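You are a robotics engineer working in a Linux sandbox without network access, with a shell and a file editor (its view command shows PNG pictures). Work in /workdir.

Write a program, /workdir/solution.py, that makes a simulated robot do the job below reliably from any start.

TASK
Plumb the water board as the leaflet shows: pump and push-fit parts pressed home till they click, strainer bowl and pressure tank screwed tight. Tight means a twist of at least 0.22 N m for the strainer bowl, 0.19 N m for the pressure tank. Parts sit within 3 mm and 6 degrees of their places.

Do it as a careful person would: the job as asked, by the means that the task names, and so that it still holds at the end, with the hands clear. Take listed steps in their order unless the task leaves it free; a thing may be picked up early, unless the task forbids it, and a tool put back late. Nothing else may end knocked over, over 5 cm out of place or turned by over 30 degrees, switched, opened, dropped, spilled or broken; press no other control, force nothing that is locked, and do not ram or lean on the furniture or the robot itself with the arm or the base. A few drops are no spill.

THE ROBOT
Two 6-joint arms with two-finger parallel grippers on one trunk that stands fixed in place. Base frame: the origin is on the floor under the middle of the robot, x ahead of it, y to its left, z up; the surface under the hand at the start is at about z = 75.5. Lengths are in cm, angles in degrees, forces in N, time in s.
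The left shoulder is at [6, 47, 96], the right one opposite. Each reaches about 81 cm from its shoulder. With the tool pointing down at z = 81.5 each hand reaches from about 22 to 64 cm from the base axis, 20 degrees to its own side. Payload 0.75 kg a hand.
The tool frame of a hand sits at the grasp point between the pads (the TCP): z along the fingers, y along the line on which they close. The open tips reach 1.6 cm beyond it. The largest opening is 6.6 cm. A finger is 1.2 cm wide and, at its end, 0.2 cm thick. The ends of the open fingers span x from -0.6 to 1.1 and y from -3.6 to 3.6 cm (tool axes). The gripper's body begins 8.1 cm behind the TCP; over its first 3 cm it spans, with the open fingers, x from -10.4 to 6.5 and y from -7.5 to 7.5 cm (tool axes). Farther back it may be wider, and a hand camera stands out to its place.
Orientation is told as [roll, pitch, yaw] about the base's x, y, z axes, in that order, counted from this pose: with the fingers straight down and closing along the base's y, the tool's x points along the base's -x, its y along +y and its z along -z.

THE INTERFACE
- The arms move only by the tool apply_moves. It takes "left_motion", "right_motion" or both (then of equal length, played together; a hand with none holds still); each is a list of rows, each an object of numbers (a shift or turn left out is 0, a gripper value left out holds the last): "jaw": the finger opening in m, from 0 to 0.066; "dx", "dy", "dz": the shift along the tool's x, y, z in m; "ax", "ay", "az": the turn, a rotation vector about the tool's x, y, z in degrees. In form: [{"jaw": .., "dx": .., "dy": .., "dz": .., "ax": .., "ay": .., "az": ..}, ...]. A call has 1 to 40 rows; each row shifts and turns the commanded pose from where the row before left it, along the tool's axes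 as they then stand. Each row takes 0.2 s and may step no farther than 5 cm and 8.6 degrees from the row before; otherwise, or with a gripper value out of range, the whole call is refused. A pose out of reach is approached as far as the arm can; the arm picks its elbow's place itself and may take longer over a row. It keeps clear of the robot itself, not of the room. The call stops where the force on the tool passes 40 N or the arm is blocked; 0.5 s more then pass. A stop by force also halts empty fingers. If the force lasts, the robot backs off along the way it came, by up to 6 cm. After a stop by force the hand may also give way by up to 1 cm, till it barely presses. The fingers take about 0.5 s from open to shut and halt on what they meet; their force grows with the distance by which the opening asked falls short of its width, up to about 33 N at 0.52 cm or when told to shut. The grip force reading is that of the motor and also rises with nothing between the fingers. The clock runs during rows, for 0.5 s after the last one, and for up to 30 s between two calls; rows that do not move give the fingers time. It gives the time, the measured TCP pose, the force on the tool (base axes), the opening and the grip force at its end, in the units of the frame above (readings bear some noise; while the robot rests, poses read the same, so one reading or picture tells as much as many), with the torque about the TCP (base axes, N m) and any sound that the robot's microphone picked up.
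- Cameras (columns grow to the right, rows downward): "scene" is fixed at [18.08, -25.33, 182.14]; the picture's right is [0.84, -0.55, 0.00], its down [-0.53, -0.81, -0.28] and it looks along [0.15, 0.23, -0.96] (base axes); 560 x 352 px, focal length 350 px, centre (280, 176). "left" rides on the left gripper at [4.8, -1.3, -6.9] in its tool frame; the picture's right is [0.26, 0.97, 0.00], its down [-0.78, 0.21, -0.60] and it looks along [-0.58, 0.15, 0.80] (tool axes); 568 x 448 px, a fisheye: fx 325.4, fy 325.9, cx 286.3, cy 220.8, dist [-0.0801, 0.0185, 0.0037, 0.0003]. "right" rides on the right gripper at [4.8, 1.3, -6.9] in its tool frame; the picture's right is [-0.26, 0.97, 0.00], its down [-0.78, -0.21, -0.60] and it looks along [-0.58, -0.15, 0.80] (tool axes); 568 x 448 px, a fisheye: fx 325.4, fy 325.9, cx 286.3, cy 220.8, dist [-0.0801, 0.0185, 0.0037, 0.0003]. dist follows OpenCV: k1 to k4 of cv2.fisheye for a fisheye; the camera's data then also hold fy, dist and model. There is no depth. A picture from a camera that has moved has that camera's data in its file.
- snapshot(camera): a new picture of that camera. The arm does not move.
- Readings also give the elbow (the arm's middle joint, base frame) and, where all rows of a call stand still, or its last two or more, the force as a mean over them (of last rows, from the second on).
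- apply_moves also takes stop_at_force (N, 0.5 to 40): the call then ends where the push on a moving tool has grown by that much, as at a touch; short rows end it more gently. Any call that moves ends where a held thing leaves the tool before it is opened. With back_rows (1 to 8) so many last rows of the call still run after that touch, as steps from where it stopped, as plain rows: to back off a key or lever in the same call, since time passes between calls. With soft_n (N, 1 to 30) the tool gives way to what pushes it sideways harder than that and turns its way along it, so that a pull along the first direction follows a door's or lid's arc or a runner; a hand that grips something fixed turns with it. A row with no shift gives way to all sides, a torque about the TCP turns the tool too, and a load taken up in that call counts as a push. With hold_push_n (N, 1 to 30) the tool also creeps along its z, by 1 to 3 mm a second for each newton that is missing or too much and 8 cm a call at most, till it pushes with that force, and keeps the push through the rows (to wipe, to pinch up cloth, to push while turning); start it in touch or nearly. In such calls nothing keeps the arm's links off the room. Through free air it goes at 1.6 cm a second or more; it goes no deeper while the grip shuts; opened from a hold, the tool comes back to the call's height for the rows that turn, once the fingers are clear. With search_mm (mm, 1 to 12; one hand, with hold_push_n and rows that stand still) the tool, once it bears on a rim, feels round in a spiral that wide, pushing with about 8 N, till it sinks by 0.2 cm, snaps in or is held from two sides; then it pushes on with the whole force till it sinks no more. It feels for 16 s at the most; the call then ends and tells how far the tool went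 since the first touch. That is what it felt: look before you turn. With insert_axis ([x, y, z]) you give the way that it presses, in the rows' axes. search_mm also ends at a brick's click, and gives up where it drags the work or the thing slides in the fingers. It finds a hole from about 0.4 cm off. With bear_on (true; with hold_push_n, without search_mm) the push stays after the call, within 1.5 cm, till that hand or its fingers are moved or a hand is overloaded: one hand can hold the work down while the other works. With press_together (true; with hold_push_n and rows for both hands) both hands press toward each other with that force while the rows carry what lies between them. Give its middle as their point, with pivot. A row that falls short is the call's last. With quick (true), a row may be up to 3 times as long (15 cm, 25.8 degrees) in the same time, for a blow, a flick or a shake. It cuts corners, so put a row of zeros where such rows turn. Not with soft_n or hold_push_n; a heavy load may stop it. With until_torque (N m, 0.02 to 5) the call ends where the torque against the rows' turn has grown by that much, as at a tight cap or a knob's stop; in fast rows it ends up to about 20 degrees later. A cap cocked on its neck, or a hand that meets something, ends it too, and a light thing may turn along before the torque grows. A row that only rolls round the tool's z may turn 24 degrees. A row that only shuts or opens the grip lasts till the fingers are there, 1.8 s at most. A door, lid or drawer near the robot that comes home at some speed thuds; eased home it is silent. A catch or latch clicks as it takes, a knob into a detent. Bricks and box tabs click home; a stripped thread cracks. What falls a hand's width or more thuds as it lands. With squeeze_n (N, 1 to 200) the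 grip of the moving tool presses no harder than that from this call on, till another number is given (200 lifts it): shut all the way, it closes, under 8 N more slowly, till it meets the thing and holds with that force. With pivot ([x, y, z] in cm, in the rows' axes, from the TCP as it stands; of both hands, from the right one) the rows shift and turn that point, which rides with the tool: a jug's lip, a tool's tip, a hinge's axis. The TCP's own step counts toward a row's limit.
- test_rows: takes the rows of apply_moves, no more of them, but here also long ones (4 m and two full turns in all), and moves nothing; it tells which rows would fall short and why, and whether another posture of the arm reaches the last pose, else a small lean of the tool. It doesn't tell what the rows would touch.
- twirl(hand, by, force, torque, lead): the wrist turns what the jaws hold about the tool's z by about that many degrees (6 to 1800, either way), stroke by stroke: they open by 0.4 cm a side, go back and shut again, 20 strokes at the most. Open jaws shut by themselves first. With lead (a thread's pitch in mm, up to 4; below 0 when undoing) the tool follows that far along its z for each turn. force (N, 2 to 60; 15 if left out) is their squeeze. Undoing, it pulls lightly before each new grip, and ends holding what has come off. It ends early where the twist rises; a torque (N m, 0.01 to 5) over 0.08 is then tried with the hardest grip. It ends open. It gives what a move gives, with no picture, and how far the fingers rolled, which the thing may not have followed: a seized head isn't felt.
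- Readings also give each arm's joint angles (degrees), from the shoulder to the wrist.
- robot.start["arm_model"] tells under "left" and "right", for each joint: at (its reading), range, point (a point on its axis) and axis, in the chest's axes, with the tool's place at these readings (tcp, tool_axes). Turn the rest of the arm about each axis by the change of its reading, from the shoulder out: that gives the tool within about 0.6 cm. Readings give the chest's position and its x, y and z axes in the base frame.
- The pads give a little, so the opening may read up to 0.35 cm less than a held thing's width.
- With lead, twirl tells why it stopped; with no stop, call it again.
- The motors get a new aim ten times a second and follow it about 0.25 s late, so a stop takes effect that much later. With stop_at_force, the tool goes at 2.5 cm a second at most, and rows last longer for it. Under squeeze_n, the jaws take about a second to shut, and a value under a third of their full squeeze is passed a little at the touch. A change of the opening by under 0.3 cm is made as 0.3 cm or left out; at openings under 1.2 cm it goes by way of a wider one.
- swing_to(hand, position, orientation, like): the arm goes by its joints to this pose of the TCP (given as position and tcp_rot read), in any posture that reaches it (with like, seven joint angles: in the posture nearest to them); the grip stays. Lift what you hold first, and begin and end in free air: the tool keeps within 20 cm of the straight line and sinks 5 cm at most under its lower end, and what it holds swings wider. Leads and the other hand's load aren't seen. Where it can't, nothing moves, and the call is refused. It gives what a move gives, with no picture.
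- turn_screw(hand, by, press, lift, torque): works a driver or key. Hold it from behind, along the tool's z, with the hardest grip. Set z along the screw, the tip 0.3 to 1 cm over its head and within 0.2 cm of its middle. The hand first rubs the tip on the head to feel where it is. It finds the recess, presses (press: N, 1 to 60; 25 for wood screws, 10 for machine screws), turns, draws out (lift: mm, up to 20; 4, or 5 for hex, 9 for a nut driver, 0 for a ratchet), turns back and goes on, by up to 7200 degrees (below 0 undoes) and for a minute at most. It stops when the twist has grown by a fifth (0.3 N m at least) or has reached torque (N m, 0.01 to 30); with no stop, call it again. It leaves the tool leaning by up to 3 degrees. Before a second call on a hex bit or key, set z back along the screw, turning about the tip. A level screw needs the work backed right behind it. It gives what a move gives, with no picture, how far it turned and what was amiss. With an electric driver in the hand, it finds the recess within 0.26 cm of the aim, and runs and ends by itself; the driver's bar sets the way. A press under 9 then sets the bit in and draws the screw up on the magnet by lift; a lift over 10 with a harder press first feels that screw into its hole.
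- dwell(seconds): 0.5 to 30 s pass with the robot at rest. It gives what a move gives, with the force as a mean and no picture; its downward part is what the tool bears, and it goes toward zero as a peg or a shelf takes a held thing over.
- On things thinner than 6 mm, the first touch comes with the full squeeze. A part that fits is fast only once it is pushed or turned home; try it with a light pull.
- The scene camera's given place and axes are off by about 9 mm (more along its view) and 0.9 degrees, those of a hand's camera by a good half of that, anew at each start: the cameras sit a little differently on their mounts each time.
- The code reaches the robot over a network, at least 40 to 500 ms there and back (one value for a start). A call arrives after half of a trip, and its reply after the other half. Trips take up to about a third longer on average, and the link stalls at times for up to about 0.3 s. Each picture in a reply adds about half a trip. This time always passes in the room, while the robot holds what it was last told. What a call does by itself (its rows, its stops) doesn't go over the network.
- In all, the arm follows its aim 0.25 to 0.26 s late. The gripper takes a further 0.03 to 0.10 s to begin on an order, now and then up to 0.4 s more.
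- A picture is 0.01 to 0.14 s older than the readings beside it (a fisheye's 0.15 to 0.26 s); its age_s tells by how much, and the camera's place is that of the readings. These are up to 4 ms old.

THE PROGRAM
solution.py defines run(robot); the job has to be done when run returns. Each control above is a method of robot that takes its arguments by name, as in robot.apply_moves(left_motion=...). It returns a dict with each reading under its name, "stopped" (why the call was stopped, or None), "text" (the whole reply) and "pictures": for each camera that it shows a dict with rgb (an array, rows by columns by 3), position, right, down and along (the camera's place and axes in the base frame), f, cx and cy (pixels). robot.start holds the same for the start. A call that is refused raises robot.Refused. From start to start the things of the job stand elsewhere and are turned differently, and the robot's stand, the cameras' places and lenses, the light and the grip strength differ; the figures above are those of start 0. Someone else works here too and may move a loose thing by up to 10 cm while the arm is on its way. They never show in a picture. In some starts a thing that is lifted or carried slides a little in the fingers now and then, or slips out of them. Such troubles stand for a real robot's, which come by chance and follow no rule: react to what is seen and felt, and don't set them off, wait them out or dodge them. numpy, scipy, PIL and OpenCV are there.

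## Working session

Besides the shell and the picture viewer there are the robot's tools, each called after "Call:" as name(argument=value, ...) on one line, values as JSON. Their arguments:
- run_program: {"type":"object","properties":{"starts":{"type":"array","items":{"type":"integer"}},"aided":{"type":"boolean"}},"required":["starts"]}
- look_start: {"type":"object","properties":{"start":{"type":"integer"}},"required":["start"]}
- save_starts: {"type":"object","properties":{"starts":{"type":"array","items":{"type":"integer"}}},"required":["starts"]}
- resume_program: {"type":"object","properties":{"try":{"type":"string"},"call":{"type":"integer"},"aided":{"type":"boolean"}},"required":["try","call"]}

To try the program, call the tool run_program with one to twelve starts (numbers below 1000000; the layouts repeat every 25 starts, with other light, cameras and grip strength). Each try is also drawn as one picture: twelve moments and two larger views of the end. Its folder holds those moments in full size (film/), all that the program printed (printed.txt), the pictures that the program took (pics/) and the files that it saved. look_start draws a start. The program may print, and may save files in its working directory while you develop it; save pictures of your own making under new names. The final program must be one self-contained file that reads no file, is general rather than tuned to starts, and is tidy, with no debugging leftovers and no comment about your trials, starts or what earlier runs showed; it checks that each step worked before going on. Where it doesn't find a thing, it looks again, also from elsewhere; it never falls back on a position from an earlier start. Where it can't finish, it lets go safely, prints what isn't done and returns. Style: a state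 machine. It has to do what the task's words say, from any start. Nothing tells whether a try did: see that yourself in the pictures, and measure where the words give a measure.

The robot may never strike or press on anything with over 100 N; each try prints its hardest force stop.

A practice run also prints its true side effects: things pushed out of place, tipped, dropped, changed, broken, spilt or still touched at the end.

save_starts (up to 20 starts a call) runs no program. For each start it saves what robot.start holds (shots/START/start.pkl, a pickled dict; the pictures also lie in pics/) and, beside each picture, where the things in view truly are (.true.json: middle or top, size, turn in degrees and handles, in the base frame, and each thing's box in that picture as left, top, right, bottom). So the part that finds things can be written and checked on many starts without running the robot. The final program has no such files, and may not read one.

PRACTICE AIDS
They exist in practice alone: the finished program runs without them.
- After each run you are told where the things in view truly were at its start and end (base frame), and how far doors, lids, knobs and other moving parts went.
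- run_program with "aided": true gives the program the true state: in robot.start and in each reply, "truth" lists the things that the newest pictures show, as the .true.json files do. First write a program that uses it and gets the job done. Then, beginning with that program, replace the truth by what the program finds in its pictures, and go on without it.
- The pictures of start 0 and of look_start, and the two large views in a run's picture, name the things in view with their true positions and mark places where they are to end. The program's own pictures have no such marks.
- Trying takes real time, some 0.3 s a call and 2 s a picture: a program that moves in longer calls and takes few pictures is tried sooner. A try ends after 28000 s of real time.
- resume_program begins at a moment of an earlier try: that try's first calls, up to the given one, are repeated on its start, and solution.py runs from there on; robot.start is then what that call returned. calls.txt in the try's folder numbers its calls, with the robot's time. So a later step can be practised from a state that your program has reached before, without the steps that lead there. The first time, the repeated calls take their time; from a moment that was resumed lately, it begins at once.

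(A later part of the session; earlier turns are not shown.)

```bash
cd /workdir && cat src/40_fit.py src/50_arm.py
```

```text
# ---------------------------------------------------------------- pictures and model fitting

TONE_AXES = np.array([[1 / 3, 1 / 3, 1 / 3], [1.0, -1.0, 0.0], [-0.7, -0.7, 1.4]]).T


def tone(rgb):
    """Log brightness and two log colour ratios; differences of these don't depend on the light."""
    return np.log(np.asarray(rgb, np.float32) + 14) @ TONE_AXES.astype(np.float32)


class View:
    """A picture with its lens and the pose of its camera."""

    def __init__(self, picture):
        self.rgb = np.ascontiguousarray(picture['rgb'][..., :3])
        self.pose = frame(picture['along'], picture['down'], picture['position'])
        self.focal = np.array([picture['f'], picture.get('fy', picture['f'])], float)
        self.centre = np.array([picture['cx'], picture['cy']], float)
        self.dist = np.array(picture['dist']) if picture.get('model') == 'fisheye' else None
        self.size = np.array(self.rgb.shape[1::-1])
        self.hand, self.blurred = [], {}

    @property
    def position(self):
        return self.pose[:3, 3]

    def _bend(self, theta):
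        if self.dist is None:
            return np.tan(np.minimum(theta, 1.5))
        return theta * np.polyval(np.r_[self.dist[::-1], 1], np.minimum(theta, 1.4) ** 2)

    def project(self, points):
        local = (points - self.position) @ self.pose[:3, :3]
        radius = np.hypot(local[..., 0], local[..., 1]) + 1e-9
        scale = self._bend(np.arctan2(radius, local[..., 2])) / radius
        return local[..., :2] * scale[..., None] * self.focal + self.centre

    def rays(self, pixels):
        flat = (pixels - self.centre) / self.focal
        radius = norm(flat) + 1e-9
        angles = np.linspace(0, 1.4, 400)
        theta = np.interp(radius, self._bend(angles), angles)
        local = np.concatenate([flat * (np.sin(theta) / radius)[..., None], np.cos(theta)[..., None]], -1)
        return local @ self.pose[:3, :3].T

    def shows(self, pixels, margin=4):
        inside = ((pixels > margin) & (pixels < self.size - 1 - margin)).all(-1)
        return inside & (norm(pixels - self.centre) < 0.97 * self.focal[0] - margin)

    def sample(self, pixels, image=None):
        grid = pixels.reshape(-1, pixels.shape[-2], 2).astype(np.float32)
        image = self.rgb.astype(np.float32) if image is None else image
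        values = cv2.remap(image, grid, None, cv2.INTER_LINEAR, borderMode=cv2.BORDER_REPLICATE)
        return values.reshape(pixels.shape[:-1] + image.shape[2:])

    def tones(self, blur):
        if blur not in self.blurred:
            self.blurred = {blur: cv2.GaussianBlur(tone(self.rgb), (0, 0), blur * 0.6)}
        return self.blurred[blur]

    def on_level(self, pixels, z):
        """Where the rays through these pixels meet the height z."""
        rays = self.rays(pixels)
        return self.position + rays * ((z - self.position[2]) / np.minimum(rays[..., 2], -1e-3))[..., None]


class Outline:
    """The edges of a body that should show in a view, with the colours on their two sides."""

    def __init__(self, view, body, others, hidden_by_hand=True):
        self.view, self.body = view, body
        scene = [body] + [b for b in [*others, *view.hand * hidden_by_hand] if b is not body and b.pose is not None]
        local, tangents, steps, trust = body.shape.edges(carry(inverse(body.pose), view.position))
        points = carry(body.pose, local)
        pixels = view.project(points)
        along = (view.project(points + 0.01 * tangents @ body.pose[:3, :3].T) - pixels) * 100
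        normals = unit(along)[:, ::-1] * (1, -1)
        weights = trust * np.minimum(norm(along) * steps / 5, 1)
        keep = np.flatnonzero(view.shows(pixels) & (weights > 0.02))
        probes = pixels[keep] + np.array([0, -1.0, 1.0])[:, None, None] * normals[keep]
        rays = view.rays(probes)
        rays[0] = unit(points[keep] - view.position)
        depth, colour, backing, index = cast(scene, view.position, rays.reshape(-1, 3))
        tones = tone(colour.reshape(3, -1, 3)[1:])
        own = index.reshape(3, -1)[1:] == 0
        good = ((depth[:len(keep)] > norm(points[keep] - view.position) - 0.03) & own.any(0)
                & (norm(tones[0] - tones[1]) > 0.12) & (backing.reshape(3, -1)[1:] >= 0).all(0))
        keep = keep[good]
        self.local, self.normals, self.weights = local[keep], normals[keep], weights[keep]
        self.tones, self.own = tones[:, good], own[:, good]

    def __len__(self):
        return len(self.local)

    def thin(self, count):
        """Keeps about so many samples, of equal weight."""
        total = np.cumsum(self.weights)
        keep = np.searchsorted(total, (np.arange(count) + 0.5) / count * total[-1])
        keep, self.weights = np.unique(keep, return_counts=True)
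        self.local, self.normals = self.local[keep], self.normals[keep]
        self.tones, self.own = self.tones[:, keep], self.own[:, keep]

    def points(self):
        return carry(self.body.pose, self.local)

    def likeness(self, before, after):
        """How well the tones on the two sides of an edge agree with the model, from 0 to 1."""
        expected = self.tones[0] - self.tones[1]
        size = norm(expected)
        seen = before - after
        strength = dot(seen, expected / size[:, None])
        score = np.clip(strength / np.clip(0.4 * size, 0.1, 0.45), 0, 1) * (strength / (norm(seen) + 1e-6)) ** 2
        for side, tones, own in zip((before, after), self.tones, self.own):
            spread = np.where(own, 0.35, 0.7) + 0.3 * norm(tones[:, 1:])
            score = score * np.exp(-0.5 * (norm(side[..., 1:] - tones[:, 1:]) / spread) ** 2)
        return score

    def search(self, reach):
        """Finds the candidate edges on a line across each sample."""
        self.pixels = self.view.project(self.points())
        steps = np.arange(-reach - 3, reach + 4.0)
        line = self.pixels + steps[:, None, None] * self.normals
        sideways = self.normals[:, ::-1] * (1, -1)
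        profile = self.view.sample(np.stack([line - sideways, line, line + sideways])).mean(0)
        tones = tone(profile)
        score = self.likeness((tones[:-6] + 2 * tones[1:-5]) / 3, (2 * tones[5:-1] + tones[6:]) / 3)
        slope = norm(2 * (profile[3:-1] - profile[1:-3]) + 0.5 * (profile[4:] - profile[:-4]))
        left, here, right = slope[:-2], slope[1:-1], slope[2:]
        fine = 0.5 * (left - right) / np.minimum(left - 2 * here + right, -1e-6)
        self.offsets = steps[3:-3, None] + np.clip(fine, -0.5, 0.5)
        self.scores = np.where((here >= left) & (here > right) & self.view.shows(line[3:-3], 2), score, 0)

    def match(self, spread):
        """Residual in pixels, weight and gradient by the point's position, for each sample."""
        points = self.points()
        pixels = self.view.project(points)
        misses = self.offsets - dot(pixels - self.pixels, self.normals)
        merit = self.scores * np.exp(-0.5 * (misses / spread) ** 2)
        best = merit.argmax(0), np.arange(len(self))
        gradient = dot(self.view.project(points + 0.01 * np.eye(3)[:, None]) - pixels, self.normals).T * 100
        share = merit[best] / (merit.sum(0) + 0.15)
        self.found = np.minimum(2 * merit[best], 1)
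        return misses[best], self.weights * share, gradient, points


class Fit:
    """Moves free cameras and bodies till the models' edges lie on the pictures' edges.

    free maps each thing to the information matrix that ties it to the pose it starts from.
    """

    def __init__(self, views, bodies, free, others=(), spreads=(10, 5, 2.5, 1.3), anchors=None):
        self.things = list(free)
        self.anchors = {thing: thing.pose.copy() for thing in free} | (anchors or {})
        self.free = free
        scene = list(bodies) + [b for b in others if b not in bodies]
        for spread in spreads:
            self.outlines = [Outline(view, body, scene) for view in views for body in bodies
                             if view in free or body in free]
            self.outlines = [o for o in self.outlines if len(o)]
            for outline in self.outlines:
                outline.search(int(2 * spread) + 2)
            for factor in (1, 0.85, 0.7, 0.7):
                self._step(max(spread * factor, 1.2))

    def _step(self, spread):
        size = 6 * len(self.things)
        self.seen, pull = np.zeros((size, size)), np.zeros(size)
        for outline in self.outlines:
            misses, weights, gradient, points = outline.match(spread)
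            jacobian = np.zeros((len(outline), size))
            for thing, sign in ((outline.body, 1), (outline.view, -1)):
                if thing in self.free:
                    at = 6 * self.things.index(thing)
                    jacobian[:, at:at + 3] = sign * np.radians(np.cross(points - thing.position, gradient))
                    jacobian[:, at + 3:at + 6] = sign * gradient
            weighted = jacobian.T * weights / (0.8 * spread) ** 2
            self.seen += weighted @ jacobian
            pull += weighted @ misses
        self.information = self.seen.copy()
        for i, thing in enumerate(self.things):
            block = slice(6 * i, 6 * i + 6)
            self.information[block, block] += self.free[thing]
            pull[block] += self.free[thing] @ offset(thing.pose, self.anchors[thing])
        for thing, step in zip(self.things, np.linalg.solve(self.information, pull).reshape(-1, 6)):
            thing.pose = nudged(thing.pose, step)

    def support(self, body=None, view=None):
        """Share of the expected edges that were found, and the number found."""
        chosen = [o for o in self.outlines if body in (None, o.body) and view in (None, o.view)]
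        found = sum(o.weights @ o.found for o in chosen)
        return found / (sum(o.weights.sum() for o in chosen) + 1e-6), found

    def covariance(self, thing):
        at = 6 * self.things.index(thing)
        return np.linalg.inv(self.information)[at:at + 6, at:at + 6]


def edge_scores(outline, pixels, blur):
    """Mean likeness of the outline at each of a stack of pixel positions."""
    image = outline.view.tones(blur)
    sides = [outline.view.sample(pixels + side * blur * outline.normals, image) for side in (-1, 1)]
    score = outline.likeness(*sides) * outline.view.shows(pixels)
    return score @ outline.weights / outline.weights.sum()
# ---------------------------------------------------------------- the arms

UPPER_ARM, FOREARM, HAND, BEND = np.hypot(30, 6), 30.0, 19.97, np.degrees(np.arctan2(30, 6))
FINGERS_DOWN = np.diag([-1.0, 1.0, -1.0])
WRIST_TO_TOOL = shift(HAND, 0, 0) @ turn(Y, -90) @ pose(FINGERS_DOWN)
JOINT_LIMITS = np.array([(-100, -85, 17, -165, 14, -168), (110, 67, 152, 165, 112, 168)], float)
PLAY = np.array([0.13, 1.15, 0.3, 0.08, 0.25, 0.17])           # degrees that friction holds each joint back
COMPLIANCE = np.array([0.27, 0.3, 0.19, 1.2, 0.6, 2.5])        # degrees that each joint gives per N m
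ERROR_SPREAD = np.array([0.8, 0.4, 0.7, 2.8, 1.8, 2.4, 0.5, 0.3, 0.3, 0.3, 0.3, 0.2, 0.2, 0.08, 0.08, 0.08])
OPEN, FINGERTIP = 6.6, 1.6


def finger_shape(side):
    blade = [(x, side * y, z) for z, xs, ys in ((1.6, (-0.085, 0.955), (0, 0.01)), (-4, (-1.97, 2.05), (0.48, 2.59)))
             for x in xs for y in ys]
    return Shape([Hull(blade, BLACK), Rod((1.6, side * 0.54, -4), (1.6, side * 2.6, -4), 0.6, BLACK, trust=-1),
                  box((-2.6, 2.4), (side * 0.7, side * 3.3), (-9, -3.95), BLACK, trust=-1)], 0.12)


FINGERS = {side: finger_shape(side) for side in (-1, 1)}


def finger_bodies(tool, width):
    return [Body('finger', shape, tool @ shift(0, side * width / 2, 0)) for side, shape in FINGERS.items()]


PALM = Shape([box((-2.6, 2.6), (-7.5, 7.5), (-12, -8), BLACK, trust=-1), box((2.6, 6.5), (-3, 3), (-12, -6.9), BLACK, trust=-1),
              Rod((0, 0, -9), (0, 0, -23), 3.6, BLACK, trust=-1)])


def finger_balls(width):
    """Balls (x, y, z, radius) that fill both fingers, in the tool frame."""
    balls = []
    for z in (1.5, 1.0, 0.4, -0.3, -1.2, -2.3, -3.6, -5.2, -7.0):
        back = 1.6 - z
        radius = min(0.08 + 0.16 * back, 1.15)
        xs = np.linspace(max(-0.085 - 0.336 * back, -2.7) + radius, 0.955 + 0.21 * back - radius, 3)
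        balls += [(x, side * (width / 2 + 0.07 * back + radius), z, radius) for x in xs for side in (-1, 1)]
    return np.array(balls)


PALM_BALLS = np.array([(0, y, -9.9, 2.4) for y in (-5.7, -2.85, 0, 2.85, 5.7)]
                      + [(4.7, -1, -8, 2.1), (4.7, 1, -8, 2.1), (3.2, 0, -11, 2.3), (-8.2, 0, -12, 3.0),
                         (-4.2, 0, -13, 2.7), (0, 0, -13.5, 3.4), (0, 0, -17, 3.3), (0, 0, -20, 3.8)])


def hand_balls(width):
    return np.vstack([finger_balls(width), PALM_BALLS])


def placed(poses, balls):
    centres = carry(poses, balls[:, :3])
    return np.concatenate([centres, np.broadcast_to(balls[:, 3:], centres.shape[:-1] + (1,))], -1)


class Arm:
    """Kinematics of one arm. Joint angles are as read; poses are true unless they are called nominal."""

    def __init__(self, side, start):
        self.side, self.sign = side, 1 if side == 'right' else -1
        self.shoulder = np.array(start['chest position']) + (5.97, -47 * self.sign, 0.03)
        self.error = np.zeros(len(ERROR_SPREAD))
        self.load, self.grip, self.handle, self.bias = None, None, None, np.eye(4)
        self.read(start)
        self.trim = np.zeros(6)
        self.aim, self.aim_known = self.joints + self.lag(self.joints), False
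        self.stated_mount = inverse(self.nominal(self.joints)) @ View(start['pictures'][side]).pose
        self.mount = self.stated_mount

    def read(self, reply):
        joints = np.delete(reply[f'{self.side}_joint angles'], 2)
        position = self.nominal(joints)[:3, 3]
        rates = self.jacobian(joints, position)[3:]
        miss = reply[f'{self.side}_position'] - position
        self.joints = joints + rates.T @ np.linalg.solve(rates @ rates.T + 0.1 * np.eye(3), miss)
        self.width = reply[f'{self.side}_width']
        self.force = np.array(reply[f'{self.side}_contact_force'])
        self.torque = np.array(reply[f'{self.side}_ft_torque'])
        self.follow()

    def follow(self):
        """Keeps the load with the hand."""
        if self.load:
            self.load.pose = self.tool @ inverse(self.grip)

    def _links(self, joints):
        q = np.moveaxis(np.asarray(joints, float), -1, 0)
        upper = shift(self.shoulder) @ turn(Z, self.sign * q[0]) @ turn(Y, q[1] - BEND)
        elbow = upper @ shift(UPPER_ARM, 0, 0) @ turn(Y, q[2] - 90 + BEND)
        wrist = elbow @ shift(FOREARM, 0, 0) @ turn(X, self.sign * q[3])
        return elbow, wrist, wrist @ turn(Y, q[4]) @ turn(X, self.sign * q[5]) @ WRIST_TO_TOOL

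    def nominal(self, joints):
        return self._links(joints)[2]

    def nominal_joints(self, tools):
        hand = tools @ inverse(WRIST_TO_TOOL)
        wrist = hand[..., :3, 3] - self.shoulder
        reach = norm(wrist)
        rise = np.degrees(np.arcsin(wrist[..., 2] / reach))
        upper, lower = (np.degrees(np.arccos(np.clip((a * a + reach ** 2 - b * b) / (2 * a * reach), -1, 1)))
                        for a, b in ((UPPER_ARM, FOREARM), (FOREARM, UPPER_ARM)))
        m = inverse(turn(Z, heading(wrist)) @ turn(Y, lower - rise)) @ hand
        wrist_angles = np.degrees([self.sign * np.arctan2(m[..., 1, 0], -m[..., 2, 0]),
                                   np.arccos(np.clip(m[..., 0, 0], -1, 1)),
                                   self.sign * np.arctan2(m[..., 0, 1], m[..., 0, 2])])
        return np.stack([self.sign * heading(wrist), BEND - rise - upper, 90 - BEND + upper + lower, *wrist_angles], -1)

    def _ends(self, error):
        """How the arm's foot and its hand sit differently from the drawing."""
        foot = nudged(shift(self.shoulder), np.r_[error[9:11], 0, error[6:9]]) @ shift(-self.shoulder)
        return foot, nudged(np.eye(4), np.r_[error[11:13], 0, error[13:16]])

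    def forward(self, joints, error=None):
        error = self.error if error is None else error
        foot, hand = self._ends(error)
        return foot @ self.nominal(joints + error[:6]) @ hand

    def solve(self, tools):
        foot, hand = self._ends(self.error)
        return self.nominal_joints(inverse(foot) @ tools @ inverse(hand)) - self.error[:6]

    @property
    def tool(self):
        return self.forward(self.joints)

    @staticmethod
    def slack(joints):
        """Degrees left to the nearest joint limit."""
        return np.minimum(joints - JOINT_LIMITS[0], JOINT_LIMITS[1] - joints).min(-1)

    def jacobian(self, joints, point):
        """The turn of the hand (degrees) and the shift of a point on it for a degree at each joint."""
        elbow, wrist, tool = self._links(joints)
        axes = np.array([self.sign * Z, elbow[:3, 1], elbow[:3, 1], self.sign * wrist[:3, 0], wrist[:3, 1],
                         self.sign * tool[:3, 2]])
        origins = np.array([self.shoulder, self.shoulder, elbow[:3, 3]] + 3 * [wrist[:3, 3]])
        return np.c_[axes, np.radians(np.cross(axes, point - origins))].T

    def give(self, joints, force, point, torque=(0, 0, 0)):
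        """How far the aim must lie beyond the joints for the hand to exert this force and torque."""
        return COMPLIANCE * (np.r_[torque, np.degrees(force) / 100] @ self.jacobian(joints, point))

    def softness(self, point, axis):
        """How far a point of the hand gives along the axis for each newton."""
        return axis @ self.jacobian(self.joints, point)[3:] @ self.give(self.joints, axis, point)

    def lag(self, joints):
        """How far the aim lies beyond the joints at rest, friction aside."""
        tool = self.nominal(joints)
        sag = np.array([0, -0.027 * norm(tool[:2, 3] - self.shoulder[:2]), -0.2, 0, -0.1, 0])
        return sag + self.trim + self.give(joints, (self.load.weight if self.load else 0) * Z, tool[:3, 3])

    @property
    def strain(self):
        """How far the aim pulls each joint against its friction and against what the hand touches."""
        return self.aim - self.joints - self.lag(self.joints)

    def learn(self, slid):
        """Corrects the lag after a move in free air. slid is the way of each joint that has just slid slowly."""
        self.trim = self.trim + 0.3 * (self.strain - np.where(slid, PLAY * slid, np.clip(self.strain, -PLAY, PLAY)))

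    def balls(self, joints, width):
        """Balls that fill the hand and the arm at each of a stack of postures."""
        elbow, wrist, _ = self._links(joints)
        along = np.array([(x, 0, 0, 3.6) for x in (0, 6, 12, 18, 24)])
        return np.concatenate([placed(self.forward(joints), hand_balls(width)), placed(elbow, along)], -2)

    def rows_to(self, aims, pace=1.0):
        """Rows that take the aim through these postures, none longer than pace times the limit."""
        rows = []
        for aim in aims:
            count = max(1, int(np.ceil(norm(aim - self.aim) / 30 / pace)))
            while True:
                poses = self.nominal(self.aim + np.linspace(0, 1, count + 1)[:, None] * (aim - self.aim))
                steps = inverse(poses[:-1]) @ poses[1:]
                turns = Rotation.from_matrix(steps[:, :3, :3]).as_rotvec(degrees=True)
                excess = max(norm(steps[:, :3, 3]).max() / 4.9, norm(turns).max() / 8.5) / pace
                if excess <= 1:
                    break
                count = max(count + 1, int(count * excess))
            rows += [dict(zip(('dx', 'dy', 'dz', 'ax', 'ay', 'az'), map(float, (*step[:3, 3] / 100, *rotation))))
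                     for step, rotation in zip(steps, turns)]
            self.aim = aim
        return rows
```

```bash
cd /workdir && cat src/55_rig.py src/60_eyes.py
```

```text
# ---------------------------------------------------------------- moving among things

HOME = np.array([10, -25, 115, 0, 70, 0], float)
TRUNK = 10.0                             # how far the arms stay from the base's axis


class Trouble(Exception):
    """A step can't go on as planned."""


class Twisted(Trouble):
    """A turning hand has met the torque at which it was to stop."""


def ball_gaps(balls, others):
    """The smallest gap between each set of balls and one other set."""
    gaps = cdist(balls[..., :3].reshape(-1, 3), others[:, :3]) - others[:, 3]
    return (gaps.min(1).reshape(balls.shape[:-1]) - balls[..., 3]).min(-1)


class Rig:
    """Both arms, the things around them, and the moves that keep clear of those."""

    def __init__(self, robot):
        self.robot = robot
        self.left, self.right = self.arms = [Arm(side, robot.start) for side in ('left', 'right')]
        self.bodies = []
        self.heard = ''

    def other(self, arm):
        return self.right if arm is self.left else self.left

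    # -- clearance

    def gaps(self, balls, skip=(), within=3.0):
        """The smallest gap between each set of balls and the trunk, the table or the things on it."""
        flat = balls.reshape(-1, 4)
        gaps = np.minimum(np.minimum(flat[:, 2] - TABLE, norm(flat[:, :2]) - TRUNK) - flat[:, 3], within)
        for body in self.bodies:
            if body.pose is not None and body not in skip:
                near = np.flatnonzero(norm(flat[:, :3] - body.middle) - flat[:, 3] < body.shape.reach + gaps)
                if len(near):
                    gaps[near] = body.distance(flat[near, :3], gaps[near] + flat[near, 3]) - flat[near, 3]
        return gaps.reshape(balls.shape[:-1]).min(-1)

    def clearance(self, arm, postures, width, skip=()):
        """The gap between an arm with its load and everything else, at each of a stack of postures."""
        balls, other = arm.balls(postures, width), self.other(arm)
        if arm.load:
            marks = np.c_[carry(inverse(arm.grip), arm.load.shape.marks), np.zeros(len(arm.load.shape.marks))]
            balls = np.concatenate([balls, placed(arm.forward(postures), marks)], -2)
        gaps = self.gaps(balls, [arm.load, *skip])
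        return gaps if other in skip else np.minimum(gaps, ball_gaps(balls, other.balls(other.joints, other.width)))

    # -- calls

    def play(self, arm, rows, **options):
        """Plays the rows; raises Trouble if the robot stops short."""
        for first in range(0, len(rows), 40):
            self.hear(arm, self.robot.apply_moves(**{f'{arm.side}_motion': rows[first:first + 40]}, **options))

    def hear(self, arm, reply):
        self.heard += reply.get('heard') or ''
        for each in self.arms:
            each.read(reply)
        if reply['stopped'] or any('out of reach' in key for key in reply):
            arm.aim, arm.aim_known = arm.joints, False
            reason = reply['stopped'] or 'fell short'
            raise (Twisted if 'torque' in reason else Trouble)(f'the {arm.side} arm {reason}')

    def fix_aim(self, arm):
        """Tells the arm its aim outright, as rows only ever shift it."""
        tool = arm.nominal(arm.aim)
        angles = Rotation.from_matrix(tool[:3, :3] @ FINGERS_DOWN).as_euler('xyz', degrees=True)
        with contextlib.suppress(self.robot.Refused):
            self.hear(arm, self.robot.swing_to(hand=arm.side, position=tool[:3, 3].tolist(), orientation=angles.tolist(),
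                                               like=np.insert(arm.joints, 2, 0).tolist()))
            arm.aim_known = True

    def move(self, arm, postures, pace=1.0, jaw=None, push=0, **options):
        """Moves through the postures, leading each joint by what its friction holds back, and pushing down so hard."""
        aims, here, lead = [], arm.joints, np.clip(arm.strain, -PLAY, PLAY)
        for posture in postures:
            extra = arm.give(posture, -push * Z, arm.nominal(posture)[:3, 3])
            way = posture - here + extra
            wanted = np.where(np.abs(way) > 0.03, PLAY * np.sign(way), lead)
            if pace < 0.5 and np.abs(wanted - lead).max() > 0.6:
                aims.append(here + arm.lag(here) + 0.15 * lead + 0.85 * wanted)
            aims.append(posture + arm.lag(posture) + wanted + extra)
            here, lead = posture, wanted
        rows, before = arm.rows_to(aims, pace), arm.joints
        if jaw is not None:
            rows[0]['jaw'] = jaw / 100
        self.play(arm, rows + [{}] * (pace > 0.1), **options, **({'quick': True} if pace > 1 else {}))
        return np.sign(lead) * ((arm.joints - before) * np.sign(lead) > 0.15)

    def line(self, arm, goal, pace=0.2, jaw=None):
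        """Moves the tool straight to the goal."""
        start, step = arm.tool, offset(arm.tool, goal)
        count = int(np.ceil(max(norm(step[3:]) / 2.5, norm(step[:3]) / 8, 0.1)))
        postures = arm.solve(np.array([nudged(start, step * (k + 1) / count) for k in range(count)]))
        if arm.slack(postures).min() < -4:
            raise Trouble('a straight move is out of reach')
        self.move(arm, postures, pace, jaw)

    def nudge(self, arm, goal, point, axis, pace=0.08):
        """One small step that brings a point of the hand to where the goal has it; tells which joints slid.

        The shoulder is slow to reverse, so it keeps its way where a slight tilt or a slight miss
        along the axis allows it.
        """
        at = carry(arm.tool, point)
        miss = np.r_[offset(arm.tool, goal)[:3], carry(goal, point) - at]
        weights = np.zeros((6, 6))
        weights[:3, :3], weights[3:, 3:] = np.eye(3) / 0.6, np.eye(3) / 0.03 - np.outer(axis, axis) * (1 / 0.03 - 1 / 0.12)
        matrix, options = weights @ arm.jacobian(arm.joints, at), []
        for free in ([0, 1, 2, 3, 4, 5], [0, 2, 3, 4, 5]):
            step = np.zeros(6)
            step[free] = np.linalg.lstsq(np.vstack([matrix[:, free], np.eye(len(free)) / 3]),
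                                         np.r_[weights @ miss, np.zeros(len(free))], rcond=None)[0]
            options.append((norm(matrix @ step - weights @ miss) ** 2 + 5 * (step[1] * arm.strain[1] < 0), step))
        return self.move(arm, [arm.joints + min(options, key=lambda option: option[0])[1]], pace)

    def settle(self, arm, goal, point=PAD, axis=Z, within=0.06, tries=5):
        """Nudges the hand in free air till the point is at its goal, above all across the axis."""
        for _ in range(tries):
            miss = carry(goal, point) - carry(arm.tool, point)
            trace('settle', miss=miss, tilt=apart(arm.tool, goal)[1], strain=arm.strain, trim=arm.trim)
            if norm(np.cross(miss, axis)) < within and abs(miss @ axis) < 0.25 and apart(arm.tool, goal)[1] < 1.2:
                return
            arm.learn(self.nudge(arm, goal, point, axis))

    def creep(self, arm, goal, point, axis, stride, pace=0.08):
        """Advances along the axis to the goal in short steps that keep the course; False if something is in the way."""
        def left():
            return (carry(goal, point) - carry(arm.tool, point)) @ axis

        mark, lag = left(), max(6 * arm.softness(carry(arm.tool, point), axis), 0.25)
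        while left() > 0.15:
            mark = max(mark - stride if mark > 1.3 * stride else min(mark - 0.15, 0), left() - max(stride, 1.2 * lag))
            slid = self.nudge(arm, shift(-mark * axis) @ goal, point, axis, pace)
            trace('creep', mark=mark, miss=carry(shift(-mark * axis) @ goal, point) - carry(arm.tool, point), F=arm.force, lag=lag)
            if left() > mark + lag or (axis[2] < -0.9 and arm.force[2] > 11 and left() > mark + 0.1):
                return False
            if left() < mark + 0.15:
                arm.learn(slid)
        return True

    def grip(self, arm, jaw, squeeze=200):
        """Works the fingers, and waits till they are at rest."""
        for _ in range(8):
            before = arm.width
            self.play(arm, [{'jaw': jaw / 100}] + [{}] * (1 if squeeze > 8 else 4), squeeze_n=squeeze)
            if squeeze > 8 or abs(arm.width - before) < 0.04:
                return

    def bear(self, arm, goal, force, point, pace=0.12):
        """Aims at the goal, and so far beyond it that the point of the hand pushes down with the force."""
        posture = arm.solve(goal)
        push = arm.give(posture, -force * Z, carry(goal, point))
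        lead = PLAY * np.clip((posture - arm.joints + push) / 0.1, -1, 1)
        self.play(arm, arm.rows_to([posture + arm.lag(posture) + lead + push], pace) + [{}])

    # -- routes

    def travel(self, arm, goal, jaw=None):
        """Goes to the posture by a clear route, after the other arm has made way if need be."""
        width, other = max(arm.width, jaw or 0), self.other(arm)
        ends = arm.joints + np.linspace(0.2, 1, 9)[:, None] * (goal - arm.joints)
        if not other.load and ball_gaps(arm.balls(ends, width), other.balls(other.joints, other.width)).min() < 2:
            self.park(other)
        self.move(arm, self.route(arm, goal, width), 0.8 if arm.load else 1.0, jaw)
        if not arm.aim_known and self.clearance(arm, arm.joints[None], arm.width)[0] > 2:
            self.fix_aim(arm)

    def route(self, arm, goal, width):
        ends = np.array([arm.joints, goal])
        tips = arm.forward(ends)[:, :3, 3]
        room = self.clearance(arm, ends, width)

        @functools.cache
        def clear(first, last):
            first, last = np.array(first), np.array(last)
            count = int(np.ceil(np.abs(last - first) @ (1.2, 1.2, 0.9, 0.3, 0.4, 0.2) / 2)) + 1
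            postures = first + np.linspace(0, 1, count + 1)[:, None] * (last - first)
            away = norm(arm.forward(postures)[:, None, :3, 3] - tips)
            wanted = np.minimum((np.minimum(room, 1.5) - 0.15 + 0.15 * away).min(1), 2.5)
            return (self.clearance(arm, postures, width) >= wanted).all()

        def detours():
            yield []
            lifts = np.array([(0, -1, 0, 0, 0.5, 0), (0, -1.5, 1, 0, 0.3, 0)])
            for first, last in sorted(itertools.product((0, 4, 8, 14, 22, 32), repeat=2), key=sum)[1:]:
                for lift in lifts:
                    yield [end + size * lift for end, size in zip(ends, (first, last)) if size]
            random = np.random.default_rng(0)
            for _ in range(40):
                near = ends + random.normal(size=(2, 6)) * (6, 4, 6, 5, 5, 5) + random.uniform(0, 15, (2, 1)) * lifts[1]
                yield [near[0], ends.mean(0) + random.normal(size=6) * 15 + 35 * lifts[1], near[1]]

        for detour in detours():
            path = [tuple(ends[0]), *(tuple(np.clip(q, *JOINT_LIMITS)) for q in detour), tuple(goal)]
            if all(clear(first, last) for first, last in zip(path, path[1:])):
                return np.array(path[1:])
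        raise Trouble(f'no clear route for the {arm.side} arm')

    def park(self, arm):
        """Draws the arm up and out of the other's way."""
        if np.abs(arm.joints - HOME)[:3].max() > 5:
            self.move(arm, self.route(arm, HOME, arm.width))
# ---------------------------------------------------------------- looking and calibrating

CAMERA = stiffness(0.25, 0.1)            # how well a calibrated arm knows its camera's pose


def best_pose(view, body, others, poses, blur, samples=160):
    """Scores of a stack of poses of the body, judged by the edges that it shows at its own pose."""
    outline = Outline(view, body, others, hidden_by_hand=False)
    if len(outline) < 8:
        return np.zeros(len(poses))
    outline.thin(samples)
    return np.concatenate([edge_scores(outline, view.project(carry(chunk, outline.local)), blur)
                           for chunk in np.array_split(poses, len(poses) // 500 + 1)])


def grid(*axes):
    return np.array(list(itertools.product(*axes)), float)


def steps(reach, size):
    return np.arange(-round(reach / size), round(reach / size) + 1) * size


class Eyes:
    """Takes pictures, and learns from them where the cameras and the hands truly are."""

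    def __init__(self, rig):
        self.rig = rig
        self.board = Body('board', board_shape())
        self.sightings = []

    def view(self, arm):
        """A new picture of an arm's camera, placed by the arm's calibration."""
        view = View(self.rig.robot.snapshot(camera=arm.side)['pictures'][arm.side])
        arm.joints = arm.nominal_joints(view.pose @ inverse(arm.stated_mount))
        arm.follow()
        other = self.rig.other(arm)
        view.arm, view.joints, view.width = arm, arm.joints, arm.width
        view.beside = finger_bodies(other.tool, other.width) + [Body('palm', PALM, other.tool)]
        self.place(view)
        return view

    @staticmethod
    def place(view, camera=None):
        arm = view.arm
        view.pose = arm.forward(view.joints) @ arm.mount if camera is None else camera
        view.hand = finger_bodies(view.pose @ inverse(arm.mount), view.width) + view.beside

    @staticmethod
    def fit_mount(arm, views):
        """Corrects a camera's place on its hand by the outline of the open fingers, which stay dark in all views."""
        light = np.percentile([view.rgb.mean(-1) for view in views], 75, axis=0)
        clear = np.clip((light / np.median(light) - 0.35) / 0.45, 0, 1)[..., None]
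        view, fingers = copy.copy(views[0]), finger_bodies(np.eye(4), OPEN)
        view.rgb, view.blurred = clear * WOOD + (1 - clear) * BLACK, {}
        view.pose, view.hand = arm.stated_mount, []
        shifts = translations(grid(steps(1.4, 0.14), steps(1.4, 0.14), steps(1.5, 0.3)))
        scores = sum(best_pose(view, finger, fingers, inverse(shifts) @ finger.pose, 6, 60) for finger in fingers)
        view.pose = shifts[scores.argmax()] @ arm.stated_mount
        fit = Fit([view], fingers, {view: stiffness(0.35, 0.4)}, anchors={view: arm.stated_mount})
        trace('mount', fit=fit, step=offset(arm.stated_mount, view.pose))
        if min(fit.support(finger)[0] for finger in fingers) < 0.6:
            raise Trouble(f'the {arm.side} camera did not see its fingers')
        arm.mount = view.pose

    def find_board(self, view):
        """Searches the whole working area for the board."""
        board, found = self.board, []
        board.pose = shift(48, 0, BOARD_TOP)
        places = translations(grid(48 + steps(12, 1), steps(22, 1), [BOARD_TOP]))
        tip = view.arm.forward(view.joints)[:3, 3]
        poses = np.concatenate([turn_about(tip, Z, yaw) @ places for yaw in steps(8, 4)])
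        scores = best_pose(view, board, [], poses, 7)
        for _ in range(5):
            board.pose = poses[scores.argmax()]
            scores[norm(poses[:, :3, 3] - board.position) < 2.5] = 0
            fit = Fit([view], [board], {board: stiffness(3, 1.5)}, spreads=(16, 10, 6, 3, 1.5))
            found.append((fit.support()[1] * (fit.support()[0] > 0.55), board.pose))
        count, seen = max(found, key=lambda item: item[0])
        board.pose = shift(*seen[:2, 3], BOARD_TOP) @ turn(Z, heading(seen[:3, 0]))
        if count < 100:
            board.pose = None
            return False
        self.place(view, board.pose @ inverse(seen) @ view.pose)
        return self.sight(view, 0)

    def sight(self, view, doubt):
        """Notes where the camera is by the board, to calibrate the arm by. It may be off by doubt degrees."""
        if len(Outline(view, self.board, [])) < 150:
            return False
        if doubt:
            tip = view.arm.forward(view.joints)[:3, 3]
            turns = grid(steps(doubt, 1.2), steps(doubt, 1.2), steps(1.3 * doubt, 2))
            poses = np.tile(np.eye(4), (len(turns), 1, 1))
            poses[:, :3, :3] = Rotation.from_rotvec(turns, degrees=True).as_matrix()
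            poses = shift(tip) @ poses @ shift(-tip)
            scores = best_pose(view, self.board, [], poses @ self.board.pose, 5) - 2e-4 * dot(turns, turns)
            self.place(view, inverse(poses[scores.argmax()]) @ view.pose)
        fit = Fit([view], [self.board], {view: stiffness(2, 1)}, self.rig.bodies,
                  spreads=(12, 7, 4, 2, 1.3) if doubt else (5, 2.5, 1.3))
        share, count = fit.support()
        if share < 0.55 or count < 50:
            return False
        self.note(view, fit.seen)
        return True

    def note(self, view, information):
        floor = np.linalg.inv(stiffness(0.1, 0.04))
        information = np.linalg.solve(np.eye(6) + information @ floor, information)
        self.sightings.append((view.arm, view.joints, inverse(self.board.pose) @ view.pose,
                               (information + information.T) / 2))

    def calibrate(self, move_board):
        """Finds the errors of both arms, and the board's place, that best explain all sightings."""
        arms, size = self.rig.arms, len(ERROR_SPREAD)
        spread = np.r_[ERROR_SPREAD, ERROR_SPREAD, np.full(3, 10 if move_board else 1e-4)]
        owners, joints, cameras, informations = (np.array(column) for column in zip(*self.sightings))

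        def board_at(x):
            return nudged(self.board.pose, np.r_[0, 0, x[-1], x[-3:-1], 0])

        def misses(x):
            expected = np.zeros(cameras.shape)
            for arm, error in zip(arms, x[:2 * size].reshape(2, size)):
                expected[owners == arm] = arm.forward(joints[owners == arm], error) @ arm.mount
            return offset(expected, board_at(x) @ cameras)

        x = np.r_[arms[0].error, arms[1].error, 0, 0, 0]
        for _ in range(4 if move_board else 1):
            here = misses(x)
            jacobian = np.stack([(misses(x + 1e-3 * e) - here) / 1e-3 for e in np.eye(len(x))], -1)
            weights = informations / np.sqrt(1 + np.einsum('ni,nij,nj->n', here, informations, here) / 12)[:, None, None]
            matrix = np.einsum('nia,nij,njb->ab', jacobian, weights, jacobian, optimize=True) + np.diag(spread ** -2)
            x = x - np.linalg.solve(matrix, np.einsum('nia,nij,nj->a', jacobian, weights, here) + x / spread ** 2)
        arms[0].error, arms[1].error = x[:2 * size].reshape(2, size)
        self.board.pose = board_at(x)
        return misses(np.r_[x[:-3], 0, 0, 0])

    def orient(self, views):
        """Finds the board and calibrates both arms by a first round of views."""
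        for arm in self.rig.arms:
            self.fit_mount(arm, [view for view in views if view.arm is arm])
        for view in views:
            self.place(view)
        central = sorted(views, key=lambda view: norm(view.on_level(view.centre, BOARD_TOP) - (50, 0, BOARD_TOP)))
        if not any(self.find_board(view) for view in central[:8]):
            raise Trouble('the board was not found')
        for final in (False, True):
            for view in central:
                known = sum(sighting[0] is view.arm for sighting in self.sightings)
                self.place(view)
                if self.sight(view, 0 if final else 6 if known < 3 else 2.4) and not final:
                    self.calibrate(True)
            if not final:
                self.sightings = []
        if min(sum(sighting[0] is arm for sighting in self.sightings) for arm in self.rig.arms) < 3:
            raise Trouble('a camera saw too little of the board')
        self.calibrate(True)
        for view in views:
            self.place(view)

    def anchor(self, view):
        """Places a close view by the board; tells whether enough of the board showed."""
        start = view.pose
        fit = Fit([view], [self.board], {view: stiffness(0.6, 0.3)}, self.rig.bodies, spreads=(12, 6, 3, 1.5))
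        share, count = fit.support()
        trace('anchor', fit=fit, step=offset(start, view.pose))
        if share < 0.5 or count < 25:
            self.place(view)
            return False
        self.place(view, view.pose)
        self.note(view, fit.seen)
        return True

    def spot(self, part, views, options, doubt):
        """Fits the part from the best of these optional poses on; tells the share of its edges that were found."""
        start, others = part.pose, [body for body in self.rig.bodies if body is not part]
        misses = norm(carry(options, part.shape.marks) - carry(start, part.shape.marks)).mean(1)
        scores = sum(best_pose(view, part, [*others, *view.hand], options, 4, 100) for view in views) / len(views)
        part.pose = options[(scores - 0.03 * misses).argmax()]
        fit = Fit(views, [part], {part: doubt}, others, spreads=(8, 4, 2.5, 1.5), anchors={part: start})
        share, count = fit.support()
        trace('spot', fit=fit, step=offset(start, part.pose))
        return share * count / (count + 5)

    def spot_standing(self, part, view, reach):
        """Corrects the pose of a part that is at rest within reach of where it is believed to be."""
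        middle = part.middle
        yaws = steps(12 * reach, 6) if part.folds or abs(part.pose[2, 2]) < 0.95 else [0]
        options = np.concatenate([translations(grid(steps(reach, reach / 8), steps(reach, reach / 8), [0]))
                                  @ turn_about(middle, Z, yaw) @ part.pose for yaw in yaws])
        tilt = 3 if part.leans else 0.3
        return self.spot(part, [view], options, tied(part, shift(middle), (tilt, tilt, 10), (reach, reach, 0.35)))

    def spot_held(self, arm, views, hand, reach):
        """Corrects the grip by which the arm holds its load. hand is where the tool truly is."""
        part, pads = arm.load, hand @ shift(PAD)
        part.pose = hand @ inverse(arm.grip)
        slides = translations(grid(steps(reach, reach / 5), [0], steps(reach, reach / 5)))
        options = np.concatenate([pads @ slides @ turn(Y, swung) @ inverse(pads) @ part.pose for swung in steps(20 * reach, 4)])
        hinge = frame(part.pose[:3, :3] @ arm.handle.axis, hand[:3, 1], pads[:3, 3])
        share = self.spot(part, views, options, tied(part, hinge, (0.8, 6 * reach, 10 * reach), (0.4 * reach, 0.1, 0.4 * reach)))
        if share > part.faint:
            arm.grip = inverse(part.pose) @ hand
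        arm.follow()
        return share
```

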